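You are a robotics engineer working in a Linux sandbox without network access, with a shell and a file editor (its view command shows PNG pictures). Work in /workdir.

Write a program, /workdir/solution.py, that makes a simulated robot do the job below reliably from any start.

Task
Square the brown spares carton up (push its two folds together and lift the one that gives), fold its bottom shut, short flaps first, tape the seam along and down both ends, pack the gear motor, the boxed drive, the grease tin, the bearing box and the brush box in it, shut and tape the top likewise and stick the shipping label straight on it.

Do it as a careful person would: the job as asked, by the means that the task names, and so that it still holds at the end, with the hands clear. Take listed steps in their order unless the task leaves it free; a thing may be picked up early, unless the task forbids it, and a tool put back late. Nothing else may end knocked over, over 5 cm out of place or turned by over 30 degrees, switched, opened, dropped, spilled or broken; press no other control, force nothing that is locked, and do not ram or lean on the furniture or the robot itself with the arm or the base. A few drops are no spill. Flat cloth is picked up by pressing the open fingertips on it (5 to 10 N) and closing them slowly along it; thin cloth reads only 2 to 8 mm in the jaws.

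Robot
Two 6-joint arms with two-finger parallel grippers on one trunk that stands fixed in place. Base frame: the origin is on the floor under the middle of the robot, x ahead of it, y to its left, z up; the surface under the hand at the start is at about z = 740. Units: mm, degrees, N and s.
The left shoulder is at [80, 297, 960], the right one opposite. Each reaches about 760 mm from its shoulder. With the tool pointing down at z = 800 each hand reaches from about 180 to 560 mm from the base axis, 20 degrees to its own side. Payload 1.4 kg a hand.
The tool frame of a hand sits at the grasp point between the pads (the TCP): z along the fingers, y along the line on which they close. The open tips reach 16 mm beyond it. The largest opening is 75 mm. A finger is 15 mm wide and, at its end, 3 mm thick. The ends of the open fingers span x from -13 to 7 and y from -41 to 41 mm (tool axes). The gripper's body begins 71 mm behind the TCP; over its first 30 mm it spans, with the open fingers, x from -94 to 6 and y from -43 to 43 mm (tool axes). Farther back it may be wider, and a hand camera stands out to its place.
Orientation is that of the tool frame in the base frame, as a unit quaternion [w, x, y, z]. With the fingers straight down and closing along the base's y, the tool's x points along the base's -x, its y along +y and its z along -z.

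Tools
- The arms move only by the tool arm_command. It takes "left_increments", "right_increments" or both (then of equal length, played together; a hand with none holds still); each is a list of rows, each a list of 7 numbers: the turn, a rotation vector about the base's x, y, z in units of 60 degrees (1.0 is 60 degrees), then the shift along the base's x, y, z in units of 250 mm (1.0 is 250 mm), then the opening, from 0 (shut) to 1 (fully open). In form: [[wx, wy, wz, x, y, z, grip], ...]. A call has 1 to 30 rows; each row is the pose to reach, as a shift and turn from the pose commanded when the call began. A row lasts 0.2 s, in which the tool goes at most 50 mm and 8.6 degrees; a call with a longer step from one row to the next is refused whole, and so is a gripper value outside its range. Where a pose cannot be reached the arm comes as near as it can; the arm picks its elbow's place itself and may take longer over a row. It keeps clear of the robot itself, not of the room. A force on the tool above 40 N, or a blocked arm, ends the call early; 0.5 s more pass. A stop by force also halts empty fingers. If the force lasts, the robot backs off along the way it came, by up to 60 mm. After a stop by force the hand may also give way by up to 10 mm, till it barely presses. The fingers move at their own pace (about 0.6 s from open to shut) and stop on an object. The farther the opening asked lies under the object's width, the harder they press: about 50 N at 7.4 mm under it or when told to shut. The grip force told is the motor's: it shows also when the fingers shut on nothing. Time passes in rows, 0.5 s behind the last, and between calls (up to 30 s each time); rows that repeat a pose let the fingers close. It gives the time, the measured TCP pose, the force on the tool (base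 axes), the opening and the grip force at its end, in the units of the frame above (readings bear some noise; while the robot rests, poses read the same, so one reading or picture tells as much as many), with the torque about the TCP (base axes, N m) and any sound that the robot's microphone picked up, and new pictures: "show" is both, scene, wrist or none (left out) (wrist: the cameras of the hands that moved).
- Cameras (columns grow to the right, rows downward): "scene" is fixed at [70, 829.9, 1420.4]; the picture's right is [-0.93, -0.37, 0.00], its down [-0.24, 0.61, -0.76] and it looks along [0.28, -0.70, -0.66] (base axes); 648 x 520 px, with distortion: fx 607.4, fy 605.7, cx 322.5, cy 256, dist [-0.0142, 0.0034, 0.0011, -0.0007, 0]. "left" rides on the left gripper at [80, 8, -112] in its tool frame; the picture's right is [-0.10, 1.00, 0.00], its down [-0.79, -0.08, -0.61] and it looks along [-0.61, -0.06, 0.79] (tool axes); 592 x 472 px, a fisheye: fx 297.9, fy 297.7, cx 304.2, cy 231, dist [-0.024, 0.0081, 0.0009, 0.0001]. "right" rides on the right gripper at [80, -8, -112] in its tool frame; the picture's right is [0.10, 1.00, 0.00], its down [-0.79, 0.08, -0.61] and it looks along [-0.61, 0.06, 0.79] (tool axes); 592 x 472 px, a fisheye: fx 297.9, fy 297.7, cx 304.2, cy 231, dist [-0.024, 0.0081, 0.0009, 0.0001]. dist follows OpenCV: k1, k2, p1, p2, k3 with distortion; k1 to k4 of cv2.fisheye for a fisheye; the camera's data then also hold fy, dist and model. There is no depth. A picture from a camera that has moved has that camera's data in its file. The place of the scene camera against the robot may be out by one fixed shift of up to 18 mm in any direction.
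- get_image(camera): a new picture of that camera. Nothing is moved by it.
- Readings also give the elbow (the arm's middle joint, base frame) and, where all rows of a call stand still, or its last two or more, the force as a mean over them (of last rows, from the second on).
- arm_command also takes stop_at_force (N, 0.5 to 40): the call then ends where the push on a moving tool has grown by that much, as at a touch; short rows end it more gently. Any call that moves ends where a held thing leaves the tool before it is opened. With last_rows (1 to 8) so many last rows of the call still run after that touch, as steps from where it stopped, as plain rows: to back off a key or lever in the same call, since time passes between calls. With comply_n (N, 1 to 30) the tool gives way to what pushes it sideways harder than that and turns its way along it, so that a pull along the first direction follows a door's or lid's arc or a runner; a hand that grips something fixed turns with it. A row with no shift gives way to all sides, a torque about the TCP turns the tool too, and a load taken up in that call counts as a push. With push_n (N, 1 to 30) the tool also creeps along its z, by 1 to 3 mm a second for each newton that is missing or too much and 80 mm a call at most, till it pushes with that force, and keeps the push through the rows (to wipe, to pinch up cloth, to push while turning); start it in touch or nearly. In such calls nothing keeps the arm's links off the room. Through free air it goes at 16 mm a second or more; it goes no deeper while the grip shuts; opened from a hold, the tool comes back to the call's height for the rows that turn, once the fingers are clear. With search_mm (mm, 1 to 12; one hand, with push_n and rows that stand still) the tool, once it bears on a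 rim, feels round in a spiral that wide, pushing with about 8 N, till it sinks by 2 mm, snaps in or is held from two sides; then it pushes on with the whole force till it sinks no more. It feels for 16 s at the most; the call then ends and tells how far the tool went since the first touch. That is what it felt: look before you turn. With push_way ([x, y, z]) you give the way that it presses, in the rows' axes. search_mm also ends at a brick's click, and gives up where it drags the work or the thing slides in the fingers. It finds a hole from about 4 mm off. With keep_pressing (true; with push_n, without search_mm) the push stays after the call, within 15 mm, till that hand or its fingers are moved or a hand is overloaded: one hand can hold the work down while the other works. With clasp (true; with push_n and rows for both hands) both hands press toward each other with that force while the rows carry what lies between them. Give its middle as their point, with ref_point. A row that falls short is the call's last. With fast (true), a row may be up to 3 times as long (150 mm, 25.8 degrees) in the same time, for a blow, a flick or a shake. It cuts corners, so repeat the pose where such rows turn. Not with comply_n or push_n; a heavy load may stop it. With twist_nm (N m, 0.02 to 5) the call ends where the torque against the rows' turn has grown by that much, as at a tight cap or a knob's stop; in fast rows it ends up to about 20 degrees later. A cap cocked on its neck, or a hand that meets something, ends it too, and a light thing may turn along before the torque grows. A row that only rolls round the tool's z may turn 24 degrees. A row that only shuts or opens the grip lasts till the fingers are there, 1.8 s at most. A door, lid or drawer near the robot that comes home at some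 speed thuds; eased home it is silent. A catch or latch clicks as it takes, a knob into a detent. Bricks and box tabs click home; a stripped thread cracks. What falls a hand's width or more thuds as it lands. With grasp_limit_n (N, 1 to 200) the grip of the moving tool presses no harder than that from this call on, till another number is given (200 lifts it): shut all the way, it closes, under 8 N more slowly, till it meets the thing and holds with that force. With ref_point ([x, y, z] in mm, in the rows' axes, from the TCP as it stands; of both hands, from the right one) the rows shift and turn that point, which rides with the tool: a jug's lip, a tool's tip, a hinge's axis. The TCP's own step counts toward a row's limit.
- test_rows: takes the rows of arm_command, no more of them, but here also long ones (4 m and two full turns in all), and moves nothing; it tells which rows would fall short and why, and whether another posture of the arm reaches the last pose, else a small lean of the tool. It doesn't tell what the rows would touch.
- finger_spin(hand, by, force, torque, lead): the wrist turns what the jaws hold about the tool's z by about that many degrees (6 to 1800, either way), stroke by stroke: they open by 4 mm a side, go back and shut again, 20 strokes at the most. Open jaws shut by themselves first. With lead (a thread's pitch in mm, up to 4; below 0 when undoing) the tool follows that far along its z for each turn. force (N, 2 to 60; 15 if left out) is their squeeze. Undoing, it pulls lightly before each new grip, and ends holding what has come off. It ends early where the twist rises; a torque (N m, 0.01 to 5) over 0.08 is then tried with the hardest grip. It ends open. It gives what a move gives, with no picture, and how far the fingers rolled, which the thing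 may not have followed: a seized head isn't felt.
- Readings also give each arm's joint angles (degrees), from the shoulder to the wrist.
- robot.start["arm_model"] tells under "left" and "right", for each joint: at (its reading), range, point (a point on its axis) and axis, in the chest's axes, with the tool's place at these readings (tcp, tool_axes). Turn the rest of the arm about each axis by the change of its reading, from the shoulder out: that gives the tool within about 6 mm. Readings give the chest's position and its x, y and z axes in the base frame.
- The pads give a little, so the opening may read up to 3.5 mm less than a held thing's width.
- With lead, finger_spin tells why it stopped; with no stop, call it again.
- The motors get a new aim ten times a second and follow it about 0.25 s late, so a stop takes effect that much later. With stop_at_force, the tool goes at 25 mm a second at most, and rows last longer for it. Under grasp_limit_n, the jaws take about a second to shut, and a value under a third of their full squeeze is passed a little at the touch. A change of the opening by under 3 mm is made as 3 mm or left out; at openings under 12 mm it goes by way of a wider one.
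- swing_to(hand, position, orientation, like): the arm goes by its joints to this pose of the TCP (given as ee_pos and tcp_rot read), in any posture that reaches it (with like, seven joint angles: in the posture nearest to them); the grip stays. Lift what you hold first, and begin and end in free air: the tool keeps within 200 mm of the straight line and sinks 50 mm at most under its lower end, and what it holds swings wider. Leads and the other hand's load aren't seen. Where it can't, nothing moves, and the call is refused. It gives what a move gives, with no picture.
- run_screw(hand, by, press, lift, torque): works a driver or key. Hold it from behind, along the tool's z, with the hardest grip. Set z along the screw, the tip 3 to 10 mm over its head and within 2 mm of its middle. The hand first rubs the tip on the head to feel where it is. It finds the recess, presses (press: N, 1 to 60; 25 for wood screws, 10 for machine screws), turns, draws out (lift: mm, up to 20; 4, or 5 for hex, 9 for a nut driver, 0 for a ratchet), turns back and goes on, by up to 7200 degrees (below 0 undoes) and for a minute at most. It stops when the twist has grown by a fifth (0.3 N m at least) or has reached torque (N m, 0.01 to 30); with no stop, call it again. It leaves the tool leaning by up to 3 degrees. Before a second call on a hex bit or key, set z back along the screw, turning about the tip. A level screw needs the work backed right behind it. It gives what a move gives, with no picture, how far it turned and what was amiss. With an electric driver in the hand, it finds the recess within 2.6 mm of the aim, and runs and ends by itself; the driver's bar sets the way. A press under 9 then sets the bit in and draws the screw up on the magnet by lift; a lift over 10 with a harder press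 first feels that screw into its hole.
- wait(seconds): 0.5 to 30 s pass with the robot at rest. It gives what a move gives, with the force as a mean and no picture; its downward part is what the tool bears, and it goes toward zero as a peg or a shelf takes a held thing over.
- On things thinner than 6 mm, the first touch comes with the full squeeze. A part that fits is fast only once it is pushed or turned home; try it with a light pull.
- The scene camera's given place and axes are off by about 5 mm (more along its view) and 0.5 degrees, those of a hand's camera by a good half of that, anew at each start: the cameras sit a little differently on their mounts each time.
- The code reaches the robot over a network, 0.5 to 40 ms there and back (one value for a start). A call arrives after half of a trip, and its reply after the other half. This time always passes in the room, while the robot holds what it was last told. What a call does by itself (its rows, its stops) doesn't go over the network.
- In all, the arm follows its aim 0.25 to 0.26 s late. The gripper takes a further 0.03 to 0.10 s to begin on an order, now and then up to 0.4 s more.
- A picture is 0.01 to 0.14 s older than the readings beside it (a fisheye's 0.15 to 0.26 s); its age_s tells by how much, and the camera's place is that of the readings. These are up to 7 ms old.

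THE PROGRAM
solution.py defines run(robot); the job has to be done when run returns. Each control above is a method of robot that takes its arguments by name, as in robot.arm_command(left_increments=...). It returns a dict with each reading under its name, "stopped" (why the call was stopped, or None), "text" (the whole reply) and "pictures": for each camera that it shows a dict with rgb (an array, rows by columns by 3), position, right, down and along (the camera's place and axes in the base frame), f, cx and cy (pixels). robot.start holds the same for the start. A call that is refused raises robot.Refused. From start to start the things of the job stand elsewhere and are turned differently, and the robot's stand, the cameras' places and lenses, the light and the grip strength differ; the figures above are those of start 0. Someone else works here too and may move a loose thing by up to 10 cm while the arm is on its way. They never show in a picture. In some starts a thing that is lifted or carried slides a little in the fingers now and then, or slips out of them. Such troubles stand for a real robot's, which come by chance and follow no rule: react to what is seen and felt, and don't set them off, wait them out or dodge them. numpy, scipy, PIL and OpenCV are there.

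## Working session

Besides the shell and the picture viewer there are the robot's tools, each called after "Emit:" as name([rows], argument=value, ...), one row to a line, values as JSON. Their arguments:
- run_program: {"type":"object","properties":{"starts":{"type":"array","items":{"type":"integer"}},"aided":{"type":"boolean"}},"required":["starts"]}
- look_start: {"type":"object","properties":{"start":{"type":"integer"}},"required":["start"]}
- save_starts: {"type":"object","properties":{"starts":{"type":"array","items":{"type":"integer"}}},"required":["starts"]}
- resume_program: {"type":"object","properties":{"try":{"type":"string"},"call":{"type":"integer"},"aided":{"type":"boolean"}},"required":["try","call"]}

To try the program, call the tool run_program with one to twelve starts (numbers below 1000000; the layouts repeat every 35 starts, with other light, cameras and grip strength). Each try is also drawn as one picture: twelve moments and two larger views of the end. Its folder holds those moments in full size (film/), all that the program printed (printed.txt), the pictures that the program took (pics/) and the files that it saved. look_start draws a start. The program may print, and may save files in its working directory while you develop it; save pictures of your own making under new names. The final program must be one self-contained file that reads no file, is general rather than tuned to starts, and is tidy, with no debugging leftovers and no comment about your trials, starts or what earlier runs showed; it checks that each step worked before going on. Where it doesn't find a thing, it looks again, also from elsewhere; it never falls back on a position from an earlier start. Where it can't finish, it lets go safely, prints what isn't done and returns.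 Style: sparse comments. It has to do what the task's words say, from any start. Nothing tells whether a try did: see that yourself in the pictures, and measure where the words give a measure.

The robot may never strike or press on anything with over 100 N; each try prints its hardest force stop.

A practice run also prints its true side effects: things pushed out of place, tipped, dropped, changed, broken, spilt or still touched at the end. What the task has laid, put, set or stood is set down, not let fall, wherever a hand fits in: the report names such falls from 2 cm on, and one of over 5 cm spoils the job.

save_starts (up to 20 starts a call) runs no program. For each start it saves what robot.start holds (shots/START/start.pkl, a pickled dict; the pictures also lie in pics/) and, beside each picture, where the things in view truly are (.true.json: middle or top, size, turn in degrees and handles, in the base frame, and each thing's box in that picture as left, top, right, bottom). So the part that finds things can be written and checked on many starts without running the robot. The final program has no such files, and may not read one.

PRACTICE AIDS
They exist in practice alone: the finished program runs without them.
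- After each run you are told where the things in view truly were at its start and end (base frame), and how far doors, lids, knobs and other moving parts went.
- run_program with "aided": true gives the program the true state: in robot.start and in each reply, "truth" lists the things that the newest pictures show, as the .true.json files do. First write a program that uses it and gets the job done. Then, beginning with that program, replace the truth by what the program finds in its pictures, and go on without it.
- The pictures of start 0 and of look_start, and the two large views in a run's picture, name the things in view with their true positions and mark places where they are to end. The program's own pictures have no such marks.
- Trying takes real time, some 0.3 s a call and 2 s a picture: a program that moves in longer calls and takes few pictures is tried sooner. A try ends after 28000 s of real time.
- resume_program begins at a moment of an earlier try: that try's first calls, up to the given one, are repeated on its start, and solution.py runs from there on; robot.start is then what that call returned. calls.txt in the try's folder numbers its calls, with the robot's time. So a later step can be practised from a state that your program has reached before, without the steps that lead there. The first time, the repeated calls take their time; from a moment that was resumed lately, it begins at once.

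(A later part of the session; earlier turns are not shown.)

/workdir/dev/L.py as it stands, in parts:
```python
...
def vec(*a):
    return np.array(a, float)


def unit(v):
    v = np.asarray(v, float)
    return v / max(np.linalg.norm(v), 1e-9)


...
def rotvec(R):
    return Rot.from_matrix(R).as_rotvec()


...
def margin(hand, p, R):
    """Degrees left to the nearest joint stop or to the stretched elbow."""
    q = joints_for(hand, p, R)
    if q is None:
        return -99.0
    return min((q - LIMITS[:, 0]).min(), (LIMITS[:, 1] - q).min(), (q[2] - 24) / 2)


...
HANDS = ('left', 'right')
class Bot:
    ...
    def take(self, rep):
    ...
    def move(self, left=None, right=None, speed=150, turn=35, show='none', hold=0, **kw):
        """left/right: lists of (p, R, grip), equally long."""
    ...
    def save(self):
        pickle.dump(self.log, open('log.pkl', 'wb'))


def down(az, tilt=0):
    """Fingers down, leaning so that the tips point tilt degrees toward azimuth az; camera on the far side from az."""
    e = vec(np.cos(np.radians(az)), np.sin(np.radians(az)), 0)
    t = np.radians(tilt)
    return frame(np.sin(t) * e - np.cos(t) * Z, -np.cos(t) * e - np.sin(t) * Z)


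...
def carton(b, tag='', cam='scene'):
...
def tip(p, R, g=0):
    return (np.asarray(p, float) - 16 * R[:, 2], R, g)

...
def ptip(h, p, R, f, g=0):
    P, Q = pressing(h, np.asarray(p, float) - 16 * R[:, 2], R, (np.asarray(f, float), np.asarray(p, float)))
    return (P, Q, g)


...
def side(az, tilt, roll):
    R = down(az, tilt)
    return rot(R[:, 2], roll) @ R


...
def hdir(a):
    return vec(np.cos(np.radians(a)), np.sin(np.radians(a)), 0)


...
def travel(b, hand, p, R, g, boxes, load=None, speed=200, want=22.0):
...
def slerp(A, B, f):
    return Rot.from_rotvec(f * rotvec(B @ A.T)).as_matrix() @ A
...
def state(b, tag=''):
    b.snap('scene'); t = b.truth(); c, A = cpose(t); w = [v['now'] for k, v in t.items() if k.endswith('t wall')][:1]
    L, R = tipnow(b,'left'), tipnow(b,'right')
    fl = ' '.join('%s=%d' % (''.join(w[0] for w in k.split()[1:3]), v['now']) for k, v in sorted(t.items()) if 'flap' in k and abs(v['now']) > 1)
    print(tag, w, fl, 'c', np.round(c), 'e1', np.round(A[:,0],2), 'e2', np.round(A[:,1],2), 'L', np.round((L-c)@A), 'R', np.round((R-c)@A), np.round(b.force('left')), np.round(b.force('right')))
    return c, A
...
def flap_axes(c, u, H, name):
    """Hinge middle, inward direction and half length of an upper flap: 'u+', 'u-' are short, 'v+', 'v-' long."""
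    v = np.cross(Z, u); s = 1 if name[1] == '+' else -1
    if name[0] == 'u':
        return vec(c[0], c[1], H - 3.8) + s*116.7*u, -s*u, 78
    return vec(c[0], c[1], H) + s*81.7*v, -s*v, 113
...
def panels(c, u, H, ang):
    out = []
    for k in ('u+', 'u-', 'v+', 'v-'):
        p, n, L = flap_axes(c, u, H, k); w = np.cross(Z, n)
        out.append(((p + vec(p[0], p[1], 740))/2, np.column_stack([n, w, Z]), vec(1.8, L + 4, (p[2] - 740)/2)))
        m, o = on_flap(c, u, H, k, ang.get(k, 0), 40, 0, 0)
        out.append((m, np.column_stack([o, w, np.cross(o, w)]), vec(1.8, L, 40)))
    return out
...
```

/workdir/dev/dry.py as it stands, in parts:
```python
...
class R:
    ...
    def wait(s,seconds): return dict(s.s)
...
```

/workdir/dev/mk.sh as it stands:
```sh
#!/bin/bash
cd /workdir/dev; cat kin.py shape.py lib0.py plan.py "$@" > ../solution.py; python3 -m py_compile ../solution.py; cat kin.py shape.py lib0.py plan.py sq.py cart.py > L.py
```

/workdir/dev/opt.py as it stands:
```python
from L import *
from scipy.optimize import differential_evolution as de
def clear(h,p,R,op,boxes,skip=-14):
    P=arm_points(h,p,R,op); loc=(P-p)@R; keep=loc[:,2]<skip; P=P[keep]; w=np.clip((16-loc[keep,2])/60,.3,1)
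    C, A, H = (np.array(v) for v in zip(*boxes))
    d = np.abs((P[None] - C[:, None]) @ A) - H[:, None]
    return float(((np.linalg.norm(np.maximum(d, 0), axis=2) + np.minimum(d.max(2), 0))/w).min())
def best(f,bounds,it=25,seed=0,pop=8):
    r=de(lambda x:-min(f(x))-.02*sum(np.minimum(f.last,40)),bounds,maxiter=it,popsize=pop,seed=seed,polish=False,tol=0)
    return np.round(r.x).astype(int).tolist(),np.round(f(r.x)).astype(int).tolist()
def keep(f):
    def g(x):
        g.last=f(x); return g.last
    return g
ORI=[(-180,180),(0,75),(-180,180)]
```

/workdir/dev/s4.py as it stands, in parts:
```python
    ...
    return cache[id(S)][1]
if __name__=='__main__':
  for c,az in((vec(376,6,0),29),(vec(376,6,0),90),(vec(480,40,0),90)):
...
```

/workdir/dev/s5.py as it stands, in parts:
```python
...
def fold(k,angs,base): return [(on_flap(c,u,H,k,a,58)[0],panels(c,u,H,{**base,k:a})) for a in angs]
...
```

```bash
cd /workdir/dev; cat > fold.py <<'E'
def roof(R, n):
    """Slope (degrees from level) and length of the fingers' underside as it rises along n."""
    P = np.array([(x, s*y, -30) for x in (7, -50) for s in (1, -1) for y in (17,)]) - np.array([(x, s*3, 16) for x in (7, -7) for s in (1, -1) for y in (17,)])
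    P = P @ R.T; a = np.degrees(np.arctan2(P[:,2], P @ n)); k = np.argmin(a)
    return a[k], np.hypot(P[k,2], P[k] @ n), vec((7,7,-7,-7)[k], (3,-3,3,-3)[k], 16)
def cam_path(c, u, H, name, R, R2, end, along=0):
    """The fingers' sloping underside cams the flap inward, then the tips press it down."""
    p, n, _ = flap_axes(c, u, H, name)
    p = p + along*(np.cross(Z, u) if name[0] == 'u' else u)
    way = lambda a: np.sin(np.radians(a))*n + np.cos(np.radians(a))*Z
    slope, _, corner = roof(R, n); w = way(90 - slope); out = []
    for a, s, f in [(0,20,0), (8,21,5), (18,23,7), (30,26,7), (45,30,6)]:
        out.append((p + 80*way(a) + 2*way(a - 90) - s*w - R @ (corner - 16*Z), R, -f*way(-20), a))
    for a in (65, 90, 115, 135):
        if a <= end: out.append((p + 42/np.sin(np.radians(a))*way(a) + 3*way(a - 90), slerp(R, R2, min(1, (a - 45)/45)), -9*Z, a))
    return out
def fold1(b, h, c, u, H, name, R, R2, end, base, along=0, watch=True):
    P = cam_path(c, u, H, name, R, R2, end, along); n = flap_axes(c, u, H, name)[1]
    travel(b, h, *tip(P[0][0] - 15*n + 6*Z, R), panels(c, u, H, base))
    W = [ptip(h, T, R, f) for T, R, f, a in P]
    if watch:
        b.move(**{h: W[:3]}, speed=50); state(b, name + ' 18')
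        b.move(**{h: W[3:5]}, speed=50); state(b, name + ' 45')
        b.move(**{h: W[5:]}, speed=60, hold=2); state(b, name + ' end')
    else:
        b.move(**{h: W}, speed=60, hold=2)
    b.move(**{h: [tip(T, R) for T, R, f, a in P[-2:4:-1]] + [tip(P[4][0] - 10*n + 35*Z, P[4][1])]}, speed=100)
E
cat > s6.py <<'E'
from opt import *
import sys
exec(open('fold.py').read())
def solve(h,c,u,H,k,base,end):
    n=flap_axes(c,u,H,k)[1]; idx=1+2*('u+','u-','v+','v-').index(k)
    PB={a:panels(c,u,H,{**base,k:a}) for a in (0,8,18,30,45,65,90,115,135)}
    def ev(R,R2,al,sel):
        P=[s for s in cam_path(c,u,H,k,R,R2,end,al) if s[3] in sel]
        m=min(margin(h,T-16*Q[:,2],Q) for T,Q,f,a in P)
        if m<-5: return m-50,0
        return m,min(min(clear(h,T-16*Q[:,2],Q,0,[B for i,B in enumerate(PB[a]) if i!=idx]),10+clear(h,T-16*Q[:,2],Q,0,[PB[a][idx]],-55)) for T,Q,f,a in P)
    @keep
    def f(x):
        R=side(*x[:3]); s,L,_=roof(R,n)
        if abs(s-38)>8: return [-200-abs(s-38),0]
        return list(ev(R,R,x[3],(0,45)))
    x,r=best(f,ORI+[(-40,40)],20)
    R=side(*x[:3])
    @keep
    def g(y):
        R2=side(*y); d=np.degrees(np.linalg.norm(rotvec(R2@R.T)))
        return list(ev(R,R2,x[3],(65,90,135)))+[70-d]
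    return x,r,round(roof(R,n)[0]),best(g,[(x[0]-90,x[0]+90),(0,60),(x[2]-90,x[2]+90)],12)
if __name__=='__main__':
  c,u=vec(376,6,0),hdir(29); S={'u+':90,'u-':90}
  for k,base,end in (('u+',{},135),('u-',{},135),('v+',S,90),('v-',S,90)):
    for h in HANDS: print(k,h,solve(h,c,u,921.5,k,base,end))
E
time python3 s6.py
```

```text
u+ left ([-4, 42, 50, 25], [31, 31], 36, ([4, 16, 64], [23, 4, 43]))
u+ right ([61, 45, -72, -11], [27, 28], 31, ([68, 11, -54], [9, 5, 34]))
u- left ([-98, 39, -36, 5], [34, 34], 45, ([-17, 21, -3], [32, 14, 13]))
u- right ([104, 35, 77, 38], [30, 32], 45, ([104, 24, 75], [32, 28, 59]))
v+ left ([14, 40, 68, 26], [34, 33], 46, ([-33, 39, 27], [40, 39, 40]))
v+ right ([65, 51, 47, -33], [43, 43], 33, ([44, 36, 14], [43, 43, 43]))
v- left ([-33, 46, -66, -38], [35, 36], 30, ([2, 39, -18], [33, 33, 37]))
v- right ([0, 49, -29, -32], [42, 42], 40, ([32, 38, 3], [44, 44, 44]))
real	0m21.975s
user	0m22.109s
sys	0m0.044s
```

```bash
cd /workdir/dev; cat > e14.py <<'E'
def run(robot):
    b = Bot(robot)
    c, A = state(b); H = 921.5
    def now():
        c, A = state(b, 'now'); return c, -unit(A[:,0]*[1,1,0])
    u = -unit(A[:,0]*[1,1,0]); S = {'u+':90,'u-':90}
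    travel(b, 'right', vec(300,-330,960), down(0,10), 0, panels(c,u,H,{}))
    fold1(b, 'left', c, u, H, 'u+', side(-4,42,50), side(4,16,64), 135, {}, 25); c, u = now()
    travel(b, 'left', vec(300,330,960), down(0,10), 0, panels(c,u,H,{'u+':60}))
    fold1(b, 'right', c, u, H, 'u-', side(104,35,77), side(104,24,75), 135, {'u+':60}, 38); c, u = now()
    b.save()
E
./mk.sh sq.py cart.py fold.py e14.py; python3 dry.py 030 | grep '!!'
```

```text
(no output)
```

Emit:
resume_program(try="030_start5", call=52, aided=true)

```text
start 5: the program ran to its end; ended at 139 s after 21 calls; force stops 0; side effects: none; picture: runs/034_start5/film.png
truly, at the start (base frame, mm): brown spares carton middle [385.0, 80.0, 742.0], turned -90.0 degrees; gear motor middle [311.0, -405.0, 760.0], turned -94.0 degrees; brown spares carton inside top [340.0, 80.0, 823.0], turned -90.0 degrees; boxed drive middle [587.0, 87.0, 756.0], turned -173.0 degrees; grease tin middle [374.0, -472.0, 760.0], turned 178.0 degrees; bearing box middle [252.0, 440.0, 754.0], turned -60.0 degrees; brush box middle [502.0, 400.0, 751.0], turned -91.0 degrees; shipping label middle [505.0, 295.0, 815.0], turned -90.0 degrees; label feeder middle [531.0, 295.0, 777.0], turned -90.0 degrees; brown spares carton left wall middle [385.0, 115.0, 748.0], turned to 2.0 degrees (shut 90.0, open 0.0); red tape gun middle [409.0, -296.0, 769.0], turned 10.0 degrees; brown spares carton left bottom flap middle [298.0, 115.0, 748.0], turned to 0.0 degrees (shut 90.0, open 0.0); brown spares carton left top flap middle [472.0, 115.0, 748.0], turned to 0.0 degrees (shut 90.0, open 0.0); brown spares carton front bottom flap middle [294.0, 80.0, 742.0], turned to 0.0 degrees (shut 90.0, open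 0.0); brown spares carton front top flap middle [476.0, 80.0, 742.0], turned to 0.0 degrees (shut 90.0, open 0.0); brown spares carton right bottom flap middle [298.0, -115.0, 745.0], turned to -0.0 degrees (shut 90.0, open 0.0)
truly, at the end (base frame, mm): brown spares carton middle [407.0, 122.0, 871.0], turned -155.0 degrees; gear motor middle [311.0, -405.0, 760.0], turned -94.0 degrees; brown spares carton inside top [441.0, 48.0, 916.0], turned -155.0 degrees; boxed drive middle [587.0, 87.0, 756.0], turned -172.0 degrees; grease tin middle [374.0, -472.0, 760.0], turned 178.0 degrees; bearing box middle [252.0, 440.0, 754.0], turned -60.0 degrees; brush box middle [502.0, 400.0, 751.0], turned -91.0 degrees; shipping label middle [505.0, 295.0, 815.0], turned -90.0 degrees; brown spares carton right bottom flap middle [348.0, 4.0, 955.0], turned to 24.9 degrees (shut 90.0, open 0.0); brown spares carton right wall middle [332.0, -2.0, 871.0], turned to 87.3 degrees (shut 90.0, open 0.0); brown spares carton front bottom flap middle [407.0, 123.0, 963.0], turned to -0.5 degrees (shut 90.0, open 0.0); brown spares carton back bottom flap middle [469.0, -30.0, 963.0], turned to -1.2 degrees (shut 90.0, open 0.0); brown spares carton right top flap middle [332.0, -2.0, 784.0], turned to 0.0 degrees (shut 90.0, open 0.0); brown spares carton back wall middle [469.0, -29.0, 871.0], turned to 92.7 degrees (shut 90.0, open 0.0); brown spares carton left bottom flap middle [509.0, 81.0, 931.0], turned to 71.9 degrees (shut 90.0, open 0.0); brown spares carton front top flap middle [408.0, 122.0, 780.0], turned to 0.9 degrees (shut 90.0, open 0.0)
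truly, parts that move: brown spares carton left wall turns from 90 (shut) to 0 (open) degrees: 2 at the start, 2 to 88.8 on the way, 87.6 at the end; brown spares carton left bottom flap turns from 90 (shut) to 0 (open) degrees: 0 at the start, 0 to 135.2 on the way, 71.9 at the end; brown spares carton left top flap turns from 90 (shut) to 0 (open) degrees: 0 at the start, 0 to 0 on the way, -0 at the end; brown spares carton front bottom flap turns from 90 (shut) to 0 (open) degrees: 0 at the start, -0.5 to 1.1 on the way, -0.5 at the end; brown spares carton front top flap turns from 90 (shut) to 0 (open) degrees: 0 at the start, 0 to 13.3 on the way, 0.9 at the end; brown spares carton right bottom flap turns from 90 (shut) to 0 (open) degrees: -0 at the start, -0 to 51.7 on the way, 24.9 at the end; brown spares carton back bottom flap turns from 90 (shut) to 0 (open) degrees: -1.2 at the start, -1.2 to -1.2 on the way, -1.2 at the end; brown spares carton back wall turns from 90 (shut) to 0 (open) degrees: 91.2 at the start, 90.7 to 92.7 on the way, 92.7 at the end
 [88.8] bb=-1 fb=1 c [376.   6. 871.] e1 [-0.87 -0.48  0.  ] e2 [-0. -0. -1.] L [ -94.  -27. -285.] R [  24. -139.   84.] [1. 0. 0.] [-2. -0. -2.]
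u+ 18 [88.1] bb=-1 fb=1 lb=17 c [376.   6. 871.] e1 [-0.88 -0.48 -0.  ] e2 [ 0.  0. -1.] L [-110. -112.  -20.] R [222. -76. 259.] [-1.  2.  6.] [1. 1. 0.]
u+ 45 [88.0] bb=-1 fb=1 lb=45 c [376.   5. 871.] e1 [-0.88 -0.48 -0.  ] e2 [ 0.  0. -1.] L [-80. -88. -21.] R [222. -76. 259.] [2. 0. 4.] [-0. -0.  1.]
u+ end [87.3] bb=-1 ft=2 lb=135 c [373.   7. 872.] e1 [-0.88 -0.47  0.  ] e2 [ 0. -0. -1.] L [-68.  -2. -30.] R [219. -74. 264.] [2. 0. 9.] [1. 0. 0.]
now [87.6] bb=-1 lb=72 c [389.  12. 871.] e1 [-0.91 -0.42 -0.  ] e2 [-0.  0. -1.] L [ -81. -126.  -26.] R [219. -76. 275.] [ 0. -1. -0.] [ 0. -0. -0.]
u- 18 [87.6] bb=-1 ft=1 lb=71 rb=14 c [391.  12. 871.] e1 [-0.91 -0.42 -0.  ] e2 [ 0. -0. -1.] L [ -55.  -78. -324.] R [ 115. -107.  -37.] [1. 0. 0.] [-2. -1.  5.]
u- 45 [87.3] bb=-1 ft=1 lb=71 rb=33 c [411.  21. 871.] e1 [-0.91 -0.4  -0.  ] e2 [ 0. -0. -1.] L [ -28.  -79. -325.] R [105. -85. -37.] [ 1. -0.  0.] [-1. -0.  2.]
u- end [89.3] bb=-1 ft=13 lb=71 rb=51 c [415.  43. 870.] e1 [-0.91 -0.41  0.  ] e2 [ 0.   -0.01 -1.  ] L [ -17.  -82. -305.] R [118. -48. -30.] [ 0.  0. -1.] [-1. -3. 23.]
now [87.3] bb=-1 lb=71 rb=24 c [438.  46. 871.] e1 [-0.92 -0.4  -0.  ] e2 [ 0. -0. -1.] L [   8.  -79. -313.] R [ 158. -122.  -26.] [ 1. -1.  0.] [3. 1. 2.]
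```

```bash
cd /workdir/dev; sed -i 's/abs(s-38)>8: return \[-200-abs(s-38),0\]/abs(s-31)>4: return [-200-abs(s-31),0]/' s6.py; sed -i "s/c,u=vec(376,6,0),hdir(29)/c,u=vec(390,12,0),hdir(25)/; s/(('u+',{},135),('u-'/(('u-'/" s6.py; python3 s6.py; cat ../runs/034_start5/calls.txt | tail -22 | cut -c1-100
```

```text
u- left ([-91, 38, -87, -37], [33, 32], 28, ([-63, 20, -89], [32, 30, 35]))
u- right ([126, 26, 95, 15], [10, 25], 35, ([65, 21, 34], [24, 24, 46]))
v+ left ([20, 41, 88, 22], [31, 30], 34, ([-32, 37, 48], [38, 39, 38]))
v+ right ([67, 54, 29, -34], [42, 43], 30, ([35, 43, 0], [45, 43, 43]))
v- left ([-19, 53, -55, -28], [36, 36], 27, ([0, 40, -16], [34, 35, 38]))
v- right ([-5, 55, -35, -14], [40, 39], 33, ([16, 38, -2], [40, 41, 41]))
52 107.5 s get_image
53 107.5 s get_image
54 110.6 s arm_command
55 114.9 s arm_command
56 117.4 s arm_command
57 117.4 s get_image
58 118.8 s arm_command
59 118.8 s get_image
60 121.5 s arm_command
61 121.5 s get_image
62 124.0 s arm_command
63 124.0 s get_image
64 127.3 s arm_command
65 131.2 s arm_command
66 133.2 s arm_command
67 133.2 s get_image
68 134.5 s arm_command
69 134.5 s get_image
70 137.2 s arm_command
71 137.3 s get_image
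72 139.4 s arm_command
73 139.4 s get_image
```

```bash
cd /workdir/dev; cat > e14.py <<'E'
def run(robot):
    b = Bot(robot); H = 921.5
    def now():
        c, A = state(b, 'now'); return c, -unit(A[:,0]*[1,1,0])
    c, u = now(); S = {'u+':70,'u-':70}
    fold1(b, 'left', c, u, H, 'u-', side(-91,38,-87), side(-63,20,-89), 135, {'u+':70}, -37); c, u = now()
    fold1(b, 'left', c, u, H, 'v+', side(20,41,88), side(-32,37,48), 90, S, 0); c, u = now()
    b.save()
E
./mk.sh sq.py cart.py fold.py e14.py; python3 dry.py 034 4 | grep '!!'
```

```text
(no output)
```

Emit:
resume_program(try="034_start5", call=63, aided=true)

```text
start 5: the program ran to its end; ended at 151 s after 19 calls; force stops 1, the hardest at 74 N; side effects: none; picture: runs/035_start5/film.png
truly, at the start (base frame, mm): brown spares carton middle [385.0, 80.0, 742.0], turned -90.0 degrees; gear motor middle [311.0, -405.0, 760.0], turned -94.0 degrees; brown spares carton inside top [340.0, 80.0, 823.0], turned -90.0 degrees; boxed drive middle [587.0, 87.0, 756.0], turned -173.0 degrees; grease tin middle [374.0, -472.0, 760.0], turned 178.0 degrees; bearing box middle [252.0, 440.0, 754.0], turned -60.0 degrees; brush box middle [502.0, 400.0, 751.0], turned -91.0 degrees; shipping label middle [505.0, 295.0, 815.0], turned -90.0 degrees; label feeder middle [531.0, 295.0, 777.0], turned -90.0 degrees; brown spares carton left wall middle [385.0, 115.0, 748.0], turned to 2.0 degrees (shut 90.0, open 0.0); red tape gun middle [409.0, -296.0, 769.0], turned 10.0 degrees; brown spares carton left bottom flap middle [298.0, 115.0, 748.0], turned to 0.0 degrees (shut 90.0, open 0.0); brown spares carton left top flap middle [472.0, 115.0, 748.0], turned to 0.0 degrees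 (shut 90.0, open 0.0); brown spares carton front bottom flap middle [294.0, 80.0, 742.0], turned to 0.0 degrees (shut 90.0, open 0.0); brown spares carton front top flap middle [476.0, 80.0, 742.0], turned to 0.0 degrees (shut 90.0, open 0.0); brown spares carton right bottom flap middle [298.0, -115.0, 745.0], turned to -0.0 degrees (shut 90.0, open 0.0)
truly, at the end (base frame, mm): brown spares carton middle [448.0, 28.0, 871.0], turned -148.0 degrees; gear motor middle [311.0, -405.0, 760.0], turned -94.0 degrees; brown spares carton inside top [491.0, -41.0, 916.0], turned -148.0 degrees; boxed drive middle [592.0, 88.0, 756.0], turned -166.0 degrees; grease tin middle [374.0, -472.0, 760.0], turned 178.0 degrees; bearing box middle [252.0, 440.0, 754.0], turned -60.0 degrees; brush box middle [502.0, 400.0, 751.0], turned -91.0 degrees; shipping label middle [505.0, 295.0, 815.0], turned -90.0 degrees; brown spares carton front bottom flap middle [448.0, 27.0, 963.0], turned to 1.5 degrees (shut 90.0, open 0.0); brown spares carton right bottom flap middle [406.0, -95.0, 954.0], turned to 28.0 degrees (shut 90.0, open 0.0); brown spares carton left bottom flap middle [554.0, -1.0, 931.0], turned to 71.7 degrees (shut 90.0, open 0.0); red tape gun middle [409.0, -296.0, 769.0], turned 10.0 degrees; brown spares carton right wall middle [389.0, -104.0, 871.0], turned to 88.0 degrees (shut 90.0, open 0.0); brown spares carton left wall middle [588.0, 19.0, 871.0], turned to 88.0 degrees (shut 90.0, open 0.0); brown spares carton front top flap middle [447.0, 29.0, 780.0], turned to -1.5 degrees (shut 90.0, open 0.0); brown spares carton back bottom flap middle [530.0, -114.0, 963.0], turned to -1.1 degrees (shut 90.0, open 0.0)
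truly, parts that move: brown spares carton left wall turns from 90 (shut) to 0 (open) degrees: 2 at the start, 2 to 88.8 on the way, 88 at the end; brown spares carton left bottom flap turns from 90 (shut) to 0 (open) degrees: 0 at the start, 0 to 135.2 on the way, 71.7 at the end; brown spares carton left top flap turns from 90 (shut) to 0 (open) degrees: 0 at the start, 0 to 0 on the way, -0 at the end; brown spares carton front bottom flap turns from 90 (shut) to 0 (open) degrees: 0 at the start, -0.5 to 3.4 on the way, 1.5 at the end; brown spares carton front top flap turns from 90 (shut) to 0 (open) degrees: 0 at the start, -5.1 to 2.3 on the way, -1.5 at the end; brown spares carton right bottom flap turns from 90 (shut) to 0 (open) degrees: -0 at the start, -0 to 55.7 on the way, 28 at the end; brown spares carton back bottom flap turns from 90 (shut) to 0 (open) degrees: -1.2 at the start, -1.2 to -1.1 on the way, -1.1 at the end; brown spares carton back wall turns from 90 (shut) to 0 (open) degrees: 91.2 at the start, 89.3 to 92.7 on the way, 92 at the end
now [87.6] bb=-1 lb=72 c [389.  12. 871.] e1 [-0.91 -0.42 -0.  ] e2 [-0.  0. -1.] L [ -80. -126.  -26.] R [219. -76. 275.] [ 2. -0. -0.] [ 0.  1. -0.]
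u- 18 [88.0] bb=-1 lb=71 rb=15 c [389.  13. 871.] e1 [-0.91 -0.42  0.  ] e2 [-0. -0. -1.] L [ 115. -114.   35.] R [220. -74. 275.] [-4. -0.  6.] [-0. -1.  1.]
u- 45 [88.0] bb=-1 bt=1 lb=71 rb=46 c [389.  12. 871.] e1 [-0.91 -0.42  0.  ] e2 [-0. -0. -1.] L [ 80. -92.  37.] R [220. -74. 274.] [ 0. -0.  4.] [0. 0. 0.]
u- end [90.7] bb=-1 bt=18 ft=-3 lb=71 rb=55 c [435.  12. 869.] e1 [-0.88 -0.47 -0.  ] e2 [-0.01  0.02 -1.  ] L [122. -45.  26.] R [277. -83. 236.] [-3.  0. 18.] [-0. -0.  1.]
now [87.3] bb=-1 bt=5 lb=71 rb=28 c [444.  29. 871.] e1 [-0.88 -0.47  0.  ] e2 [-0. -0. -1.] L [ 161. -126.   19.] R [293. -73. 250.] [-0.  1. -1.] [1. 0. 0.]
v+ 18 [88.5] bb=-1 fb=3 ft=-1 lb=71 rb=28 c [453.  14. 871.] e1 [-0.88 -0.48 -0.  ] e2 [-0.  0. -1.] L [  -1. -117.  -97.] R [294. -77. 231.] [-3.  4.  5.] [-1.  0.  0.]
v+ 45 [88.5] bb=-1 fb=3 ft=-5 lb=71 rb=28 c [469.  -8. 871.] e1 [-0.89 -0.46 -0.  ] e2 [-0.    0.01 -1.  ] L [  -1. -117.  -97.] R [293. -77. 210.] [-2.  1. 12.] [1. 0. 1.]
STOPPED stopped in row 7 (left hand): the force on the tool passed its limit at 74 N (the readings are from after the stop); the commanded pose is now the measured one
v+ end [88.1] bb=-1 fb=1 ft=-1 lb=71 rb=28 c [488. -42. 871.] e1 [-0.86 -0.51 -0.  ] e2 [ 0.  0. -1.] L [  -1.  -73. -127.] R [305. -76. 153.] [ 0.  1. -0.] [-0. -0.  0.]
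now [88.0] bb=-1 fb=1 ft=-1 lb=71 rb=28 c [489. -43. 871.] e1 [-0.86 -0.51 -0.  ] e2 [ 0.  0. -1.] L [  -6. -129. -154.] R [305. -76. 151.] [-1.  3. -1.] [0. 0. 1.]
```

```bash
cd /workdir/dev; grep -a "rel" ../runs/024_start5/printed.txt | cut -c1-150; python3 - <<'E'
import re
s=open('fold.py').read()
s=s.replace("(30,26,7), (45,30,6)]:","(30,25,7), (45,26,6), (90 - slope,24,5)]:")
s=s.replace("""    for a in (65, 90, 115, 135):
        if a <= end: out.append((p + 42/np.sin(np.radians(a))*way(a) + 3*way(a - 90), slerp(R, R2, min(1, (a - 45)/45)), -9*Z, a))""",
"""    for a, d in ((75, 52), (90, 48), (115, 50), (135, 58)):
        if a <= end: out.append((p + d*way(a) + 3*way(a - 90), slerp(R, R2, min(1, (a - 60)/55)), -8*Z, a))""")
s=s.replace("W[3:5]","W[3:6]").replace("W[5:]","W[6:]").replace("' 45'","' 60'")
s=s[:s.index("    b.move(**{h: [tip(T, R) for")]+"""    return P, n
def unfold(b, h, P, n):
    T, R = P[-1][:2]
    w = [tip(T + 18*n + 14*Z, R), tip(P[7][0] + 22*n + 3*Z, P[7][1])] if len(P) > 8 else []
    b.move(**{h: w + [tip(P[5][0] + 5*n + 10*Z, P[5][1]), tip(P[5][0] + 45*Z, P[5][1])]}, speed=100)
"""
open('fold.py','w').write(s)
E
cat > e14.py <<'E'
def run(robot):
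    b = Bot(robot); H = 921.5
    def now():
        c, A = state(b, 'now'); return c, -unit(A[:,0]*[1,1,0])
    c, u = now(); S = {'u+':70,'u-':70}
    P, n = fold1(b, 'left', c, u, H, 'u-', side(-91,38,-87), side(-63,20,-89), 135, {'u+':70}, -37)
    b.take(robot.wait(seconds=20)); unfold(b, 'left', P, n); c, u = now()
    b.take(robot.wait(seconds=10)); c, u = now()
    b.save()
E
./mk.sh sq.py cart.py fold.py e14.py; python3 dry.py 034 4 | grep '!!'
```

```text
   CARTON rel c=[387.0, 87.0, 742.0] yaw=-90.0 tilt=0 bbf=0 bw=159 fbf=0 lbf=0 lw=20 rbf=0 rw=20
   CARTON rel after 25 s c=[387.0, 87.0, 742.0] yaw=-91.0 tilt=0 bbf=0 bw=160 fbf=0 lbf=0 lw=20 rbf=0 rw=20
```

Emit:
resume_program(try="034_start5", call=63, aided=true)

```text
start 5: the program ran to its end; ended at 170 s after 13 calls; force stops 0; side effects: none; picture: runs/036_start5/film.png
truly, at the start (base frame, mm): brown spares carton middle [385.0, 80.0, 742.0], turned -90.0 degrees; gear motor middle [311.0, -405.0, 760.0], turned -94.0 degrees; brown spares carton inside top [340.0, 80.0, 823.0], turned -90.0 degrees; boxed drive middle [587.0, 87.0, 756.0], turned -173.0 degrees; grease tin middle [374.0, -472.0, 760.0], turned 178.0 degrees; bearing box middle [252.0, 440.0, 754.0], turned -60.0 degrees; brush box middle [502.0, 400.0, 751.0], turned -91.0 degrees; shipping label middle [505.0, 295.0, 815.0], turned -90.0 degrees; label feeder middle [531.0, 295.0, 777.0], turned -90.0 degrees; brown spares carton left wall middle [385.0, 115.0, 748.0], turned to 2.0 degrees (shut 90.0, open 0.0); red tape gun middle [409.0, -296.0, 769.0], turned 10.0 degrees; brown spares carton left bottom flap middle [298.0, 115.0, 748.0], turned to 0.0 degrees (shut 90.0, open 0.0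); brown spares carton left top flap middle [472.0, 115.0, 748.0], turned to 0.0 degrees (shut 90.0, open 0.0); brown spares carton front bottom flap middle [294.0, 80.0, 742.0], turned to 0.0 degrees (shut 90.0, open 0.0); brown spares carton front top flap middle [476.0, 80.0, 742.0], turned to 0.0 degrees (shut 90.0, open 0.0); brown spares carton right bottom flap middle [298.0, -115.0, 745.0], turned to -0.0 degrees (shut 90.0, open 0.0)
truly, at the end (base frame, mm): brown spares carton middle [365.0, 76.0, 871.0], turned -169.0 degrees; gear motor middle [311.0, -405.0, 760.0], turned -94.0 degrees; boxed drive middle [587.0, 87.0, 756.0], turned -173.0 degrees; grease tin middle [374.0, -472.0, 760.0], turned 178.0 degrees; bearing box middle [252.0, 440.0, 754.0], turned -60.0 degrees; brush box middle [502.0, 400.0, 751.0], turned -91.0 degrees; shipping label middle [505.0, 295.0, 815.0], turned -90.0 degrees; brown spares carton back bottom flap middle [391.0, -87.0, 963.0], turned to -1.2 degrees (shut 90.0, open 0.0); brown spares carton right bottom flap middle [303.0, -22.0, 922.0], turned to 85.3 degrees (shut 90.0, open 0.0); brown spares carton front bottom flap middle [365.0, 76.0, 963.0], turned to -0.5 degrees (shut 90.0, open 0.0); brown spares carton left bottom flap middle [459.0, 12.0, 941.0], turned to 56.1 degrees (shut 90.0, open 0.0); brown spares carton back wall middle [390.0, -86.0, 871.0], turned to 92.4 degrees (shut 90.0, open 0.0); brown spares carton right wall middle [263.0, -28.0, 871.0], turned to 87.6 degrees (shut 90.0, open 0.0); brown spares carton right top flap middle [263.0, -28.0, 784.0], turned to 0.0 degrees (shut 90.0, open 0.0); brown spares carton back top flap middle [390.0, -86.0, 780.0], turned to 0.3 degrees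 (shut 90.0, open 0.0); red tape gun middle [409.0, -296.0, 769.0], turned 10.0 degrees
truly, parts that move: brown spares carton left wall turns from 90 (shut) to 0 (open) degrees: 2 at the start, 2 to 87.6 on the way, 87.6 at the end; brown spares carton left bottom flap turns from 90 (shut) to 0 (open) degrees: 0 at the start, 0 to 74.7 on the way, 56.1 at the end; brown spares carton left top flap turns from 90 (shut) to 0 (open) degrees: 0 at the start, 0 to 0 on the way, 0 at the end; brown spares carton front bottom flap turns from 90 (shut) to 0 (open) degrees: 0 at the start, -0.5 to 0 on the way, -0.5 at the end; brown spares carton front top flap turns from 90 (shut) to 0 (open) degrees: 0 at the start, 0 to 1.3 on the way, 1.3 at the end; brown spares carton right bottom flap turns from 90 (shut) to 0 (open) degrees: -0 at the start, -0 to 135.1 on the way, 85.3 at the end; brown spares carton back bottom flap turns from 90 (shut) to 0 (open) degrees: -1.2 at the start, -1.2 to -1.2 on the way, -1.2 at the end; brown spares carton back wall turns from 90 (shut) to 0 (open) degrees: 92.4 at the start, 92.4 to 92.6 on the way, 92.4 at the end
now [87.6] bb=-1 ft=1 lb=72 c [389.  12. 871.] e1 [-0.91 -0.41 -0.  ] e2 [ 0.  0. -1.] L [ -80. -125.  -26.] R [218. -76. 275.] [ 2. -0. -0.] [ 0.  1. -0.]
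u- 18 [87.4] bb=-1 lb=71 rb=15 c [389.  12. 871.] e1 [-0.91 -0.42  0.  ] e2 [-0. -0. -1.] L [ 115. -114.   35.] R [219. -73. 275.] [-2. -2.  7.] [-0. -1.  1.]
u- 60 [87.4] bb=-1 lb=71 rb=62 c [389.  12. 871.] e1 [-0.91 -0.42  0.  ] e2 [-0. -0. -1.] L [ 70. -76.  37.] R [219. -74. 275.] [-3.  0.  2.] [0. 1. 0.]
u- end [87.4] bb=-1 lb=74 rb=135 c [374.  10. 871.] e1 [-0.93 -0.36  0.  ] e2 [-0. -0. -1.] L [53. 10. 27.] R [187. -74. 292.] [ 0. -1.  2.] [-0. -0.  1.]
now [87.6] bb=-1 lb=56 rb=85 c [377.  -6. 871.] e1 [-0.98 -0.18  0.  ] e2 [-0. -0. -1.] L [  47. -119.   37.] R [130. -74. 305.] [-1.  1. -1.] [ 0. -0. -1.]
now [87.6] bb=-1 lb=56 rb=85 c [377.  -6. 871.] e1 [-0.98 -0.18  0.  ] e2 [-0. -0. -1.] L [  47. -120.   37.] R [130. -74. 305.] [1. 1. 0.] [ 0.  1. -1.]
```

```bash
cd /workdir/dev; sed -n '2,$p' opt.py > optl.py; sed -n '/^def solve/,/^if __name__/p' s6.py | sed '$d' | sed 's/(0,8,18,30,45,65,90,115,135)}/(0,8,18,30,45,60,75,90,115,135)}/; s/for i,B in enumerate(PB\[a\])/for i,B in enumerate(PB.get(a,PB[60]))/; s/\[PB\[a\]\[idx\]\]/[PB.get(a,PB[60])[idx]]/; s/(65,90,135)/(75,90,135)/' >> optl.py
cat >> optl.py <<'E'
def autofold(b, h, c, u, H, k, base, end, watch=False):
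    x, r, s, (y, r2) = solve(h, c, u, H, k, base, end); print(k, h, x, r, s, y, r2)
    return fold1(b, h, c, u, H, k, side(*x[:3]), side(*y), end, base, x[3], watch)
E
cat > e14.py <<'E'
def run(robot):
    b = Bot(robot); H = 921.5
    def now():
        c, A = state(b, 'now'); return c, -unit(A[:,0]*[1,1,0])
    c, u = now(); S = {'u+':80,'u-':80}
    P, n = autofold(b, 'left', c, u, H, 'u+', {'u-':80}, 135); now()
    unfold(b, 'left', P, n); c, u = now()
    for t in (5, 30):
        P, n = autofold(b, 'left', c, u, H, 'u+', {'u-':80}, 135); now()
        b.take(robot.wait(seconds=t)); unfold(b, 'left', P, n); c, u = now()
    P, n = autofold(b, 'right', c, u, H, 'v-', S, 90, True)
    unfold(b, 'right', P, n); c, u = now()
    b.save()
E
./mk.sh sq.py cart.py fold.py optl.py e14.py; python3 dry.py 036 | grep '!!\|left\|right\|Err'; tail -1 ../runs/036_start5/calls.txt
```

```text
u+ left [4, 52, -24, 2] [29, 29] 32 [4, 23, 7] [22, 22, 28]
u+ left [4, 52, -24, 2] [29, 29] 32 [4, 23, 7] [22, 22, 28]
u+ left [4, 52, -24, 2] [29, 29] 32 [4, 23, 7] [22, 22, 28]
v- right [10, 32, -98, -27] [41, 41] 35 [91, 27, -22] [41, 32, 33]
!! route right 2 105 -2 0.1
76 169.9 s get_image
```

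Emit:
resume_program(try="036_start5", call=76, aided=true)

```text
start 5: the program ran to its end; ended at 264 s after 31 calls; force stops 0; side effects: none; picture: runs/037_start5/film.png
truly, at the start (base frame, mm): brown spares carton middle [385.0, 80.0, 742.0], turned -90.0 degrees; gear motor middle [311.0, -405.0, 760.0], turned -94.0 degrees; brown spares carton inside top [340.0, 80.0, 823.0], turned -90.0 degrees; boxed drive middle [587.0, 87.0, 756.0], turned -173.0 degrees; grease tin middle [374.0, -472.0, 760.0], turned 178.0 degrees; bearing box middle [252.0, 440.0, 754.0], turned -60.0 degrees; brush box middle [502.0, 400.0, 751.0], turned -91.0 degrees; shipping label middle [505.0, 295.0, 815.0], turned -90.0 degrees; label feeder middle [531.0, 295.0, 777.0], turned -90.0 degrees; brown spares carton left wall middle [385.0, 115.0, 748.0], turned to 2.0 degrees (shut 90.0, open 0.0); red tape gun middle [409.0, -296.0, 769.0], turned 10.0 degrees; brown spares carton left bottom flap middle [298.0, 115.0, 748.0], turned to 0.0 degrees (shut 90.0, open 0.0); brown spares carton left top flap middle [472.0, 115.0, 748.0], turned to 0.0 degrees (shut 90.0, open 0.0); brown spares carton front bottom flap middle [294.0, 80.0, 742.0], turned to 0.0 degrees (shut 90.0, open 0.0); brown spares carton front top flap middle [476.0, 80.0, 742.0], turned to 0.0 degrees (shut 90.0, open 0.0); brown spares carton right bottom flap middle [298.0, -115.0, 745.0], turned to -0.0 degrees (shut 90.0, open 0.0)
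truly, at the end (base frame, mm): brown spares carton middle [406.0, 58.0, 871.0], turned -176.0 degrees; gear motor middle [311.0, -405.0, 760.0], turned -94.0 degrees; brown spares carton inside top [412.0, -24.0, 916.0], turned -176.0 degrees; boxed drive middle [587.0, 87.0, 756.0], turned -173.0 degrees; grease tin middle [374.0, -472.0, 760.0], turned 178.0 degrees; bearing box middle [252.0, 440.0, 754.0], turned -60.0 degrees; brush box middle [502.0, 400.0, 751.0], turned -91.0 degrees; shipping label middle [505.0, 295.0, 815.0], turned -90.0 degrees; brown spares carton back bottom flap middle [417.0, -107.0, 963.0], turned to -1.1 degrees (shut 90.0, open 0.0); brown spares carton left bottom flap middle [487.0, -18.0, 920.0], turned to 87.2 degrees (shut 90.0, open 0.0); brown spares carton front bottom flap middle [406.0, 58.0, 963.0], turned to -0.4 degrees (shut 90.0, open 0.0); brown spares carton left wall middle [528.0, -15.0, 871.0], turned to 89.2 degrees (shut 90.0, open 0.0); brown spares carton right bottom flap middle [335.0, -30.0, 924.0], turned to 81.5 degrees (shut 90.0, open 0.0); brown spares carton back wall middle [417.0, -106.0, 871.0], turned to 90.8 degrees (shut 90.0, open 0.0); brown spares carton right wall middle [295.0, -33.0, 871.0], turned to 89.2 degrees (shut 90.0, open 0.0); brown spares carton front top flap middle [406.0, 57.0, 780.0], turned to 0.8 degrees (shut 90.0, open 0.0)
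truly, parts that move: brown spares carton left wall turns from 90 (shut) to 0 (open) degrees: 2 at the start, 2 to 89.2 on the way, 89.2 at the end; brown spares carton left bottom flap turns from 90 (shut) to 0 (open) degrees: 0 at the start, 0 to 145.1 on the way, 87.2 at the end; brown spares carton left top flap turns from 90 (shut) to 0 (open) degrees: 0 at the start, 0 to 0 on the way, 0 at the end; brown spares carton front bottom flap turns from 90 (shut) to 0 (open) degrees: 0 at the start, -0.5 to 0 on the way, -0.4 at the end; brown spares carton front top flap turns from 90 (shut) to 0 (open) degrees: 0 at the start, 0 to 1.3 on the way, 0.8 at the end; brown spares carton right bottom flap turns from 90 (shut) to 0 (open) degrees: -0 at the start, -0 to 135.1 on the way, 81.5 at the end; brown spares carton back bottom flap turns from 90 (shut) to 0 (open) degrees: -1.2 at the start, -1.2 to -1.1 on the way, -1.1 at the end; brown spares carton back wall turns from 90 (shut) to 0 (open) degrees: 92.4 at the start, 90.8 to 92.6 on the way, 90.8 at the end
 R [130. -74. 305.] [ 1.  0. -0.] [ 0.  1. -0.]
u+ left [4, 52, -24, 2] [29, 29] 32 [4, 23, 7] [22, 22, 28]
now [87.5] bb=-1 lb=136 rb=81 c [375.  -5. 871.] e1 [-0.98 -0.17  0.  ] e2 [-0. -0. -1.] L [-59.   8. -13.] R [127. -75. 307.] [-0. -0.  2.] [1. 1. 0.]
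now [87.6] bb=-1 lb=76 rb=81 c [393.  -9. 871.] e1 [-0.99 -0.15 -0.  ] e2 [ 0. -0. -1.] L [ -57. -127.   -8.] R [135. -75. 304.] [ 0.  1. -2.] [-0.  1.  0.]
u+ left [-11, 52, -35, -13] [29, 28] 32 [-8, 23, -15] [20, 20, 36]
now [87.5] bb=-1 lb=145 rb=81 c [377. -13. 871.] e1 [-0.99 -0.15  0.  ] e2 [-0.  0. -1.] L [-70.  11.  -4.] R [119. -75. 302.] [-2.  0.  2.] [0. 0. 0.]
now [87.6] bb=-1 lb=88 rb=81 c [405. -20. 871.] e1 [-1.  -0.1 -0. ] e2 [ 0. -0. -1.] L [ -64. -127.   -2.] R [130. -75. 298.] [-1.  0. -1.] [-0.  0.  0.]
u+ left [-25, 49, 66, 11] [28, 30] 27 [-21, 16, 60] [13, 4, 35]
now [87.7] bb=-1 lb=128 rb=81 c [404. -21. 871.] e1 [-1.   -0.08  0.  ] e2 [-0. -0. -1.] L [-57.  -2. -22.] R [125. -75. 298.] [ 0. -1.  9.] [ 0. -0. -0.]
now [89.2] bb=-1 lb=87 rb=81 c [412. -24. 871.] e1 [-1.   -0.07 -0.  ] e2 [ 0.  0. -1.] L [ -62. -122.  -10.] R [130. -75. 296.] [ 1.  0. -1.] [0. 1. 0.]
v- right [-4, 32, -114, -35] [38, 40] 30 [65, 42, -47] [43, 28, 28]
!! route right 3 105 -9 0.4
   >> 23 right hand out of reach, approached as far as the arm can: row 16 (row 16: the arm would meet the other arm; short by 13.0 mm and 4.0 degrees)
   >> 24 right hand out of reach, approached as far as the arm can: row 1 (row 1: the arm would meet the other arm; short by 8.0 mm and 0.0 degrees)
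v- 18 [89.2] bb=-1 lb=87 rb=81 c [411. -24. 871.] e1 [-1.   -0.07  0.  ] e2 [-0. -0. -1.] L [ -62. -122.   -9.] R [  43. -120.  123.] [-0. -0. -0.] [-0. -0. -0.]
   >> 26 right hand out of reach, approached as far as the arm can: row 1 (row 1: the arm would meet the other arm; short by 6.0 mm and 0.0 degrees)
v- 60 [89.2] bb=-1 lb=87 rb=81 c [411. -24. 871.] e1 [-1.   -0.07  0.  ] e2 [-0. -0. -1.] L [ -62. -122.   -9.] R [  43. -120.  123.] [-0. -0. -1.] [-0. -1. -0.]
v- end [89.2] bb=-1 lb=87 rb=81 c [411. -24. 871.] e1 [-1.   -0.07  0.  ] e2 [-0. -0. -1.] L [ -62. -122.   -9.] R [ 68. -73. 141.] [0. 1. 0.] [-1.  1.  2.]
   >> 30 right hand out of reach, approached as far as the arm can: row 5 (row 5: the arm would meet the other arm; short by 14.0 mm and 3.0 degrees)
now [89.2] bb=-1 lb=87 rb=81 c [412. -24. 871.] e1 [-1.   -0.07 -0.  ] e2 [ 0.  0. -1.] L [ -62. -122.   -9.] R [  37. -138.  128.] [ 0. -0.  0.] [ 0. -1.  0.]
```

```bash
cd /workdir/dev
cat > e14.py <<'E'
def run(robot):
    b = Bot(robot); H = 921.5
    def now():
        c, A = state(b, 'now'); return c, -unit(A[:,0]*[1,1,0])
    c, u = now(); S = {'u+':80,'u-':80}
    travel(b, 'left', vec(300,330,960), down(0,10), 0, panels(c,u,H,S))
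    P, n = autofold(b, 'right', c, u, H, 'v-', S, 90, True)
    unfold(b, 'right', P, n); c, u = now()
    travel(b, 'right', vec(300,-330,960), down(0,10), 0, panels(c,u,H,{**S,'v-':40}))
    P, n = autofold(b, 'left', c, u, H, 'v+', {**S,'v-':45}, 90, True)
    unfold(b, 'left', P, n); c, u = now()
    b.save()
E
./mk.sh sq.py cart.py fold.py optl.py e14.py; python3 dry.py 037 6 | grep '!!\|left\|right\|Err'; sed -n '19,24p' ../runs/037_start5/calls.txt
```

```text
v- right [-4, 32, -114, -35] [38, 40] 30 [65, 42, -47] [43, 28, 28]
v+ left [4, 37, 84, 19] [29, 27] 35 [-80, 43, -4] [30, 16, 16]
19 65.3 s get_image
20 66.7 s arm_command
21 66.7 s get_image
22 68.6 s arm_command
23 68.6 s get_image
24 70.6 s arm_command
```

```bash
cd /workdir/dev; sed -n '94,100p' ../runs/037_start5/calls.txt
```

```text
94 219.2 s arm_command
95 219.2 s get_image
96 249.7 s wait
97 252.5 s arm_command
98 252.5 s get_image
99 258.5 s arm_command
100 259.2 s arm_command
```

Emit:
resume_program(try="037_start5", call=98, aided=true)

```text
start 5: the program ran to its end; ended at 286 s after 21 calls; force stops 0; side effects: none; picture: runs/038_start5/film.png
truly, at the start (base frame, mm): brown spares carton middle [385.0, 80.0, 742.0], turned -90.0 degrees; gear motor middle [311.0, -405.0, 760.0], turned -94.0 degrees; brown spares carton inside top [340.0, 80.0, 823.0], turned -90.0 degrees; boxed drive middle [587.0, 87.0, 756.0], turned -173.0 degrees; grease tin middle [374.0, -472.0, 760.0], turned 178.0 degrees; bearing box middle [252.0, 440.0, 754.0], turned -60.0 degrees; brush box middle [502.0, 400.0, 751.0], turned -91.0 degrees; shipping label middle [505.0, 295.0, 815.0], turned -90.0 degrees; label feeder middle [531.0, 295.0, 777.0], turned -90.0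 degrees; brown spares carton left wall middle [385.0, 115.0, 748.0], turned to 2.0 degrees (shut 90.0, open 0.0); red tape gun middle [409.0, -296.0, 769.0], turned 10.0 degrees; brown spares carton left bottom flap middle [298.0, 115.0, 748.0], turned to 0.0 degrees (shut 90.0, open 0.0); brown spares carton left top flap middle [472.0, 115.0, 748.0], turned to 0.0 degrees (shut 90.0, open 0.0); brown spares carton front bottom flap middle [294.0, 80.0, 742.0], turned to 0.0 degrees (shut 90.0, open 0.0); brown spares carton front top flap middle [476.0, 80.0, 742.0], turned to 0.0 degrees (shut 90.0, open 0.0); brown spares carton right bottom flap middle [298.0, -115.0, 745.0], turned to -0.0 degrees (shut 90.0, open 0.0)
truly, at the end (base frame, mm): brown spares carton middle [419.0, 16.0, 871.0], turned -173.0 degrees; gear motor middle [311.0, -405.0, 760.0], turned -94.0 degrees; brown spares carton inside top [429.0, -65.0, 916.0], turned -173.0 degrees; boxed drive middle [587.0, 87.0, 756.0], turned -173.0 degrees; grease tin middle [374.0, -472.0, 760.0], turned 178.0 degrees; bearing box middle [252.0, 440.0, 754.0], turned -60.0 degrees; brush box middle [502.0, 400.0, 751.0], turned -91.0 degrees; shipping label middle [505.0, 295.0, 815.0], turned -90.0 degrees; brown spares carton front bottom flap middle [420.0, 7.0, 962.0], turned to 12.4 degrees (shut 90.0, open 0.0); brown spares carton right bottom flap middle [352.0, -75.0, 923.0], turned to 83.5 degrees (shut 90.0, open 0.0); brown spares carton left bottom flap middle [503.0, -56.0, 920.0], turned to 87.1 degrees (shut 90.0, open 0.0); brown spares carton back bottom flap middle [435.0, -136.0, 961.0], turned to 16.4 degrees (shut 90.0, open 0.0); brown spares carton right wall middle [312.0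, -80.0, 871.0], turned to 89.1 degrees (shut 90.0, open 0.0); red tape gun middle [409.0, -296.0, 769.0], turned 10.0 degrees; brown spares carton front top flap middle [419.0, 17.0, 780.0], turned to -1.3 degrees (shut 90.0, open 0.0); brown spares carton left wall middle [544.0, -52.0, 871.0], turned to 89.1 degrees (shut 90.0, open 0.0)
truly, parts that move: brown spares carton left wall turns from 90 (shut) to 0 (open) degrees: 2 at the start, 2 to 91.6 on the way, 89.1 at the end; brown spares carton left bottom flap turns from 90 (shut) to 0 (open) degrees: 0 at the start, 0 to 145.1 on the way, 87.1 at the end; brown spares carton left top flap turns from 90 (shut) to 0 (open) degrees: 0 at the start, 0 to 0 on the way, -0 at the end; brown spares carton front bottom flap turns from 90 (shut) to 0 (open) degrees: 0 at the start, -0.5 to 18.9 on the way, 12.4 at the end; brown spares carton front top flap turns from 90 (shut) to 0 (open) degrees: 0 at the start, -3.5 to 1.4 on the way, -1.3 at the end; brown spares carton right bottom flap turns from 90 (shut) to 0 (open) degrees: -0 at the start, -0 to 85.6 on the way, 83.5 at the end; brown spares carton back bottom flap turns from 90 (shut) to 0 (open) degrees: -1.2 at the start, -1.2 to 48.6 on the way, 16.4 at the end; brown spares carton back wall turns from 90 (shut) to 0 (open) degrees: 92.4 at the start, 88.4 to 92.5 on the way, 90.1 at the end
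now [89.2] bb=-1 lb=87 rb=81 c [412. -24. 871.] e1 [-1.   -0.07 -0.  ] e2 [ 0.  0. -1.] L [ -62. -121.  -10.] R [130. -75. 296.] [ 1.  0. -0.] [ 0.  1. -0.]
v- right [-4, 32, -114, -35] [38, 40] 30 [65, 42, -47] [43, 28, 28]
v- 18 [88.8] bb=9 bt=-2 lb=87 rb=81 c [410. -14. 871.] e1 [-1.   -0.08  0.  ] e2 [-0. -0. -1.] L [  81.  -77. -352.] R [  35. -118.   92.] [-0. -0.  0.] [-3. -4.  6.]
v- 60 [91.6] bb=48 lb=88 rb=85 c [414.  -8. 871.] e1 [-1.   -0.08 -0.  ] e2 [ 0. -0. -1.] L [  82.  -77. -347.] R [ 33. -92.  46.] [ 2. -0.  0.] [1. 0. 6.]
v- end [91.1] bb=40 bt=-5 lb=87 rb=84 c [411.  12. 871.] e1 [-1.   -0.08 -0.  ] e2 [ 0.  0. -1.] L [  81.  -76. -328.] R [ 38. -59.  77.] [1. 1. 1.] [ 1. -1.  9.]
now [91.1] bb=23 bt=-1 lb=87 rb=81 c [420.  36. 871.] e1 [-1.    0.07 -0.  ] e2 [ 0. -0. -1.] L [ 137.  -77. -287.] R [  30. -125.  107.] [ 0. -1.  1.] [-0. -2. -1.]
v+ left [16, 37, 73, -14] [33, 33] 35 [-50, 48, -9] [37, 16, 16]
v+ 18 [90.6] bb=22 fb=7 ft=-1 lb=87 rb=81 c [419.  26. 871.] e1 [-1.    0.06  0.  ] e2 [-0.  0. -1.] L [  19. -117.  -91.] R [ 93. -75. 365.] [-1.  3.  6.] [ 1.  1. -1.]
v+ 60 [89.9] bb=18 fb=18 ft=-3 lb=87 rb=81 c [425.   8. 871.] e1 [-1.    0.08  0.  ] e2 [-0.  0. -1.] L [  18. -113.  -76.] R [ 93. -75. 349.] [-2.  4. 11.] [1. 1. 0.]
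v+ end [89.1] bb=16 fb=12 ft=-1 lb=87 rb=83 c [428. -66. 871.] e1 [-0.99 -0.11 -0.  ] e2 [ 0. -0. -1.] L [  33.  -19. -159.] R [153. -74. 251.] [ 0. -0.  1.] [ 1. -0. -0.]
now [89.1] bb=16 fb=12 ft=-1 lb=87 rb=83 c [428. -65. 871.] e1 [-0.99 -0.11 -0.  ] e2 [ 0.  0. -1.] L [   6. -131. -148.] R [153. -74. 251.] [-1.  2. -2.] [ 1. -1.  0.]
```

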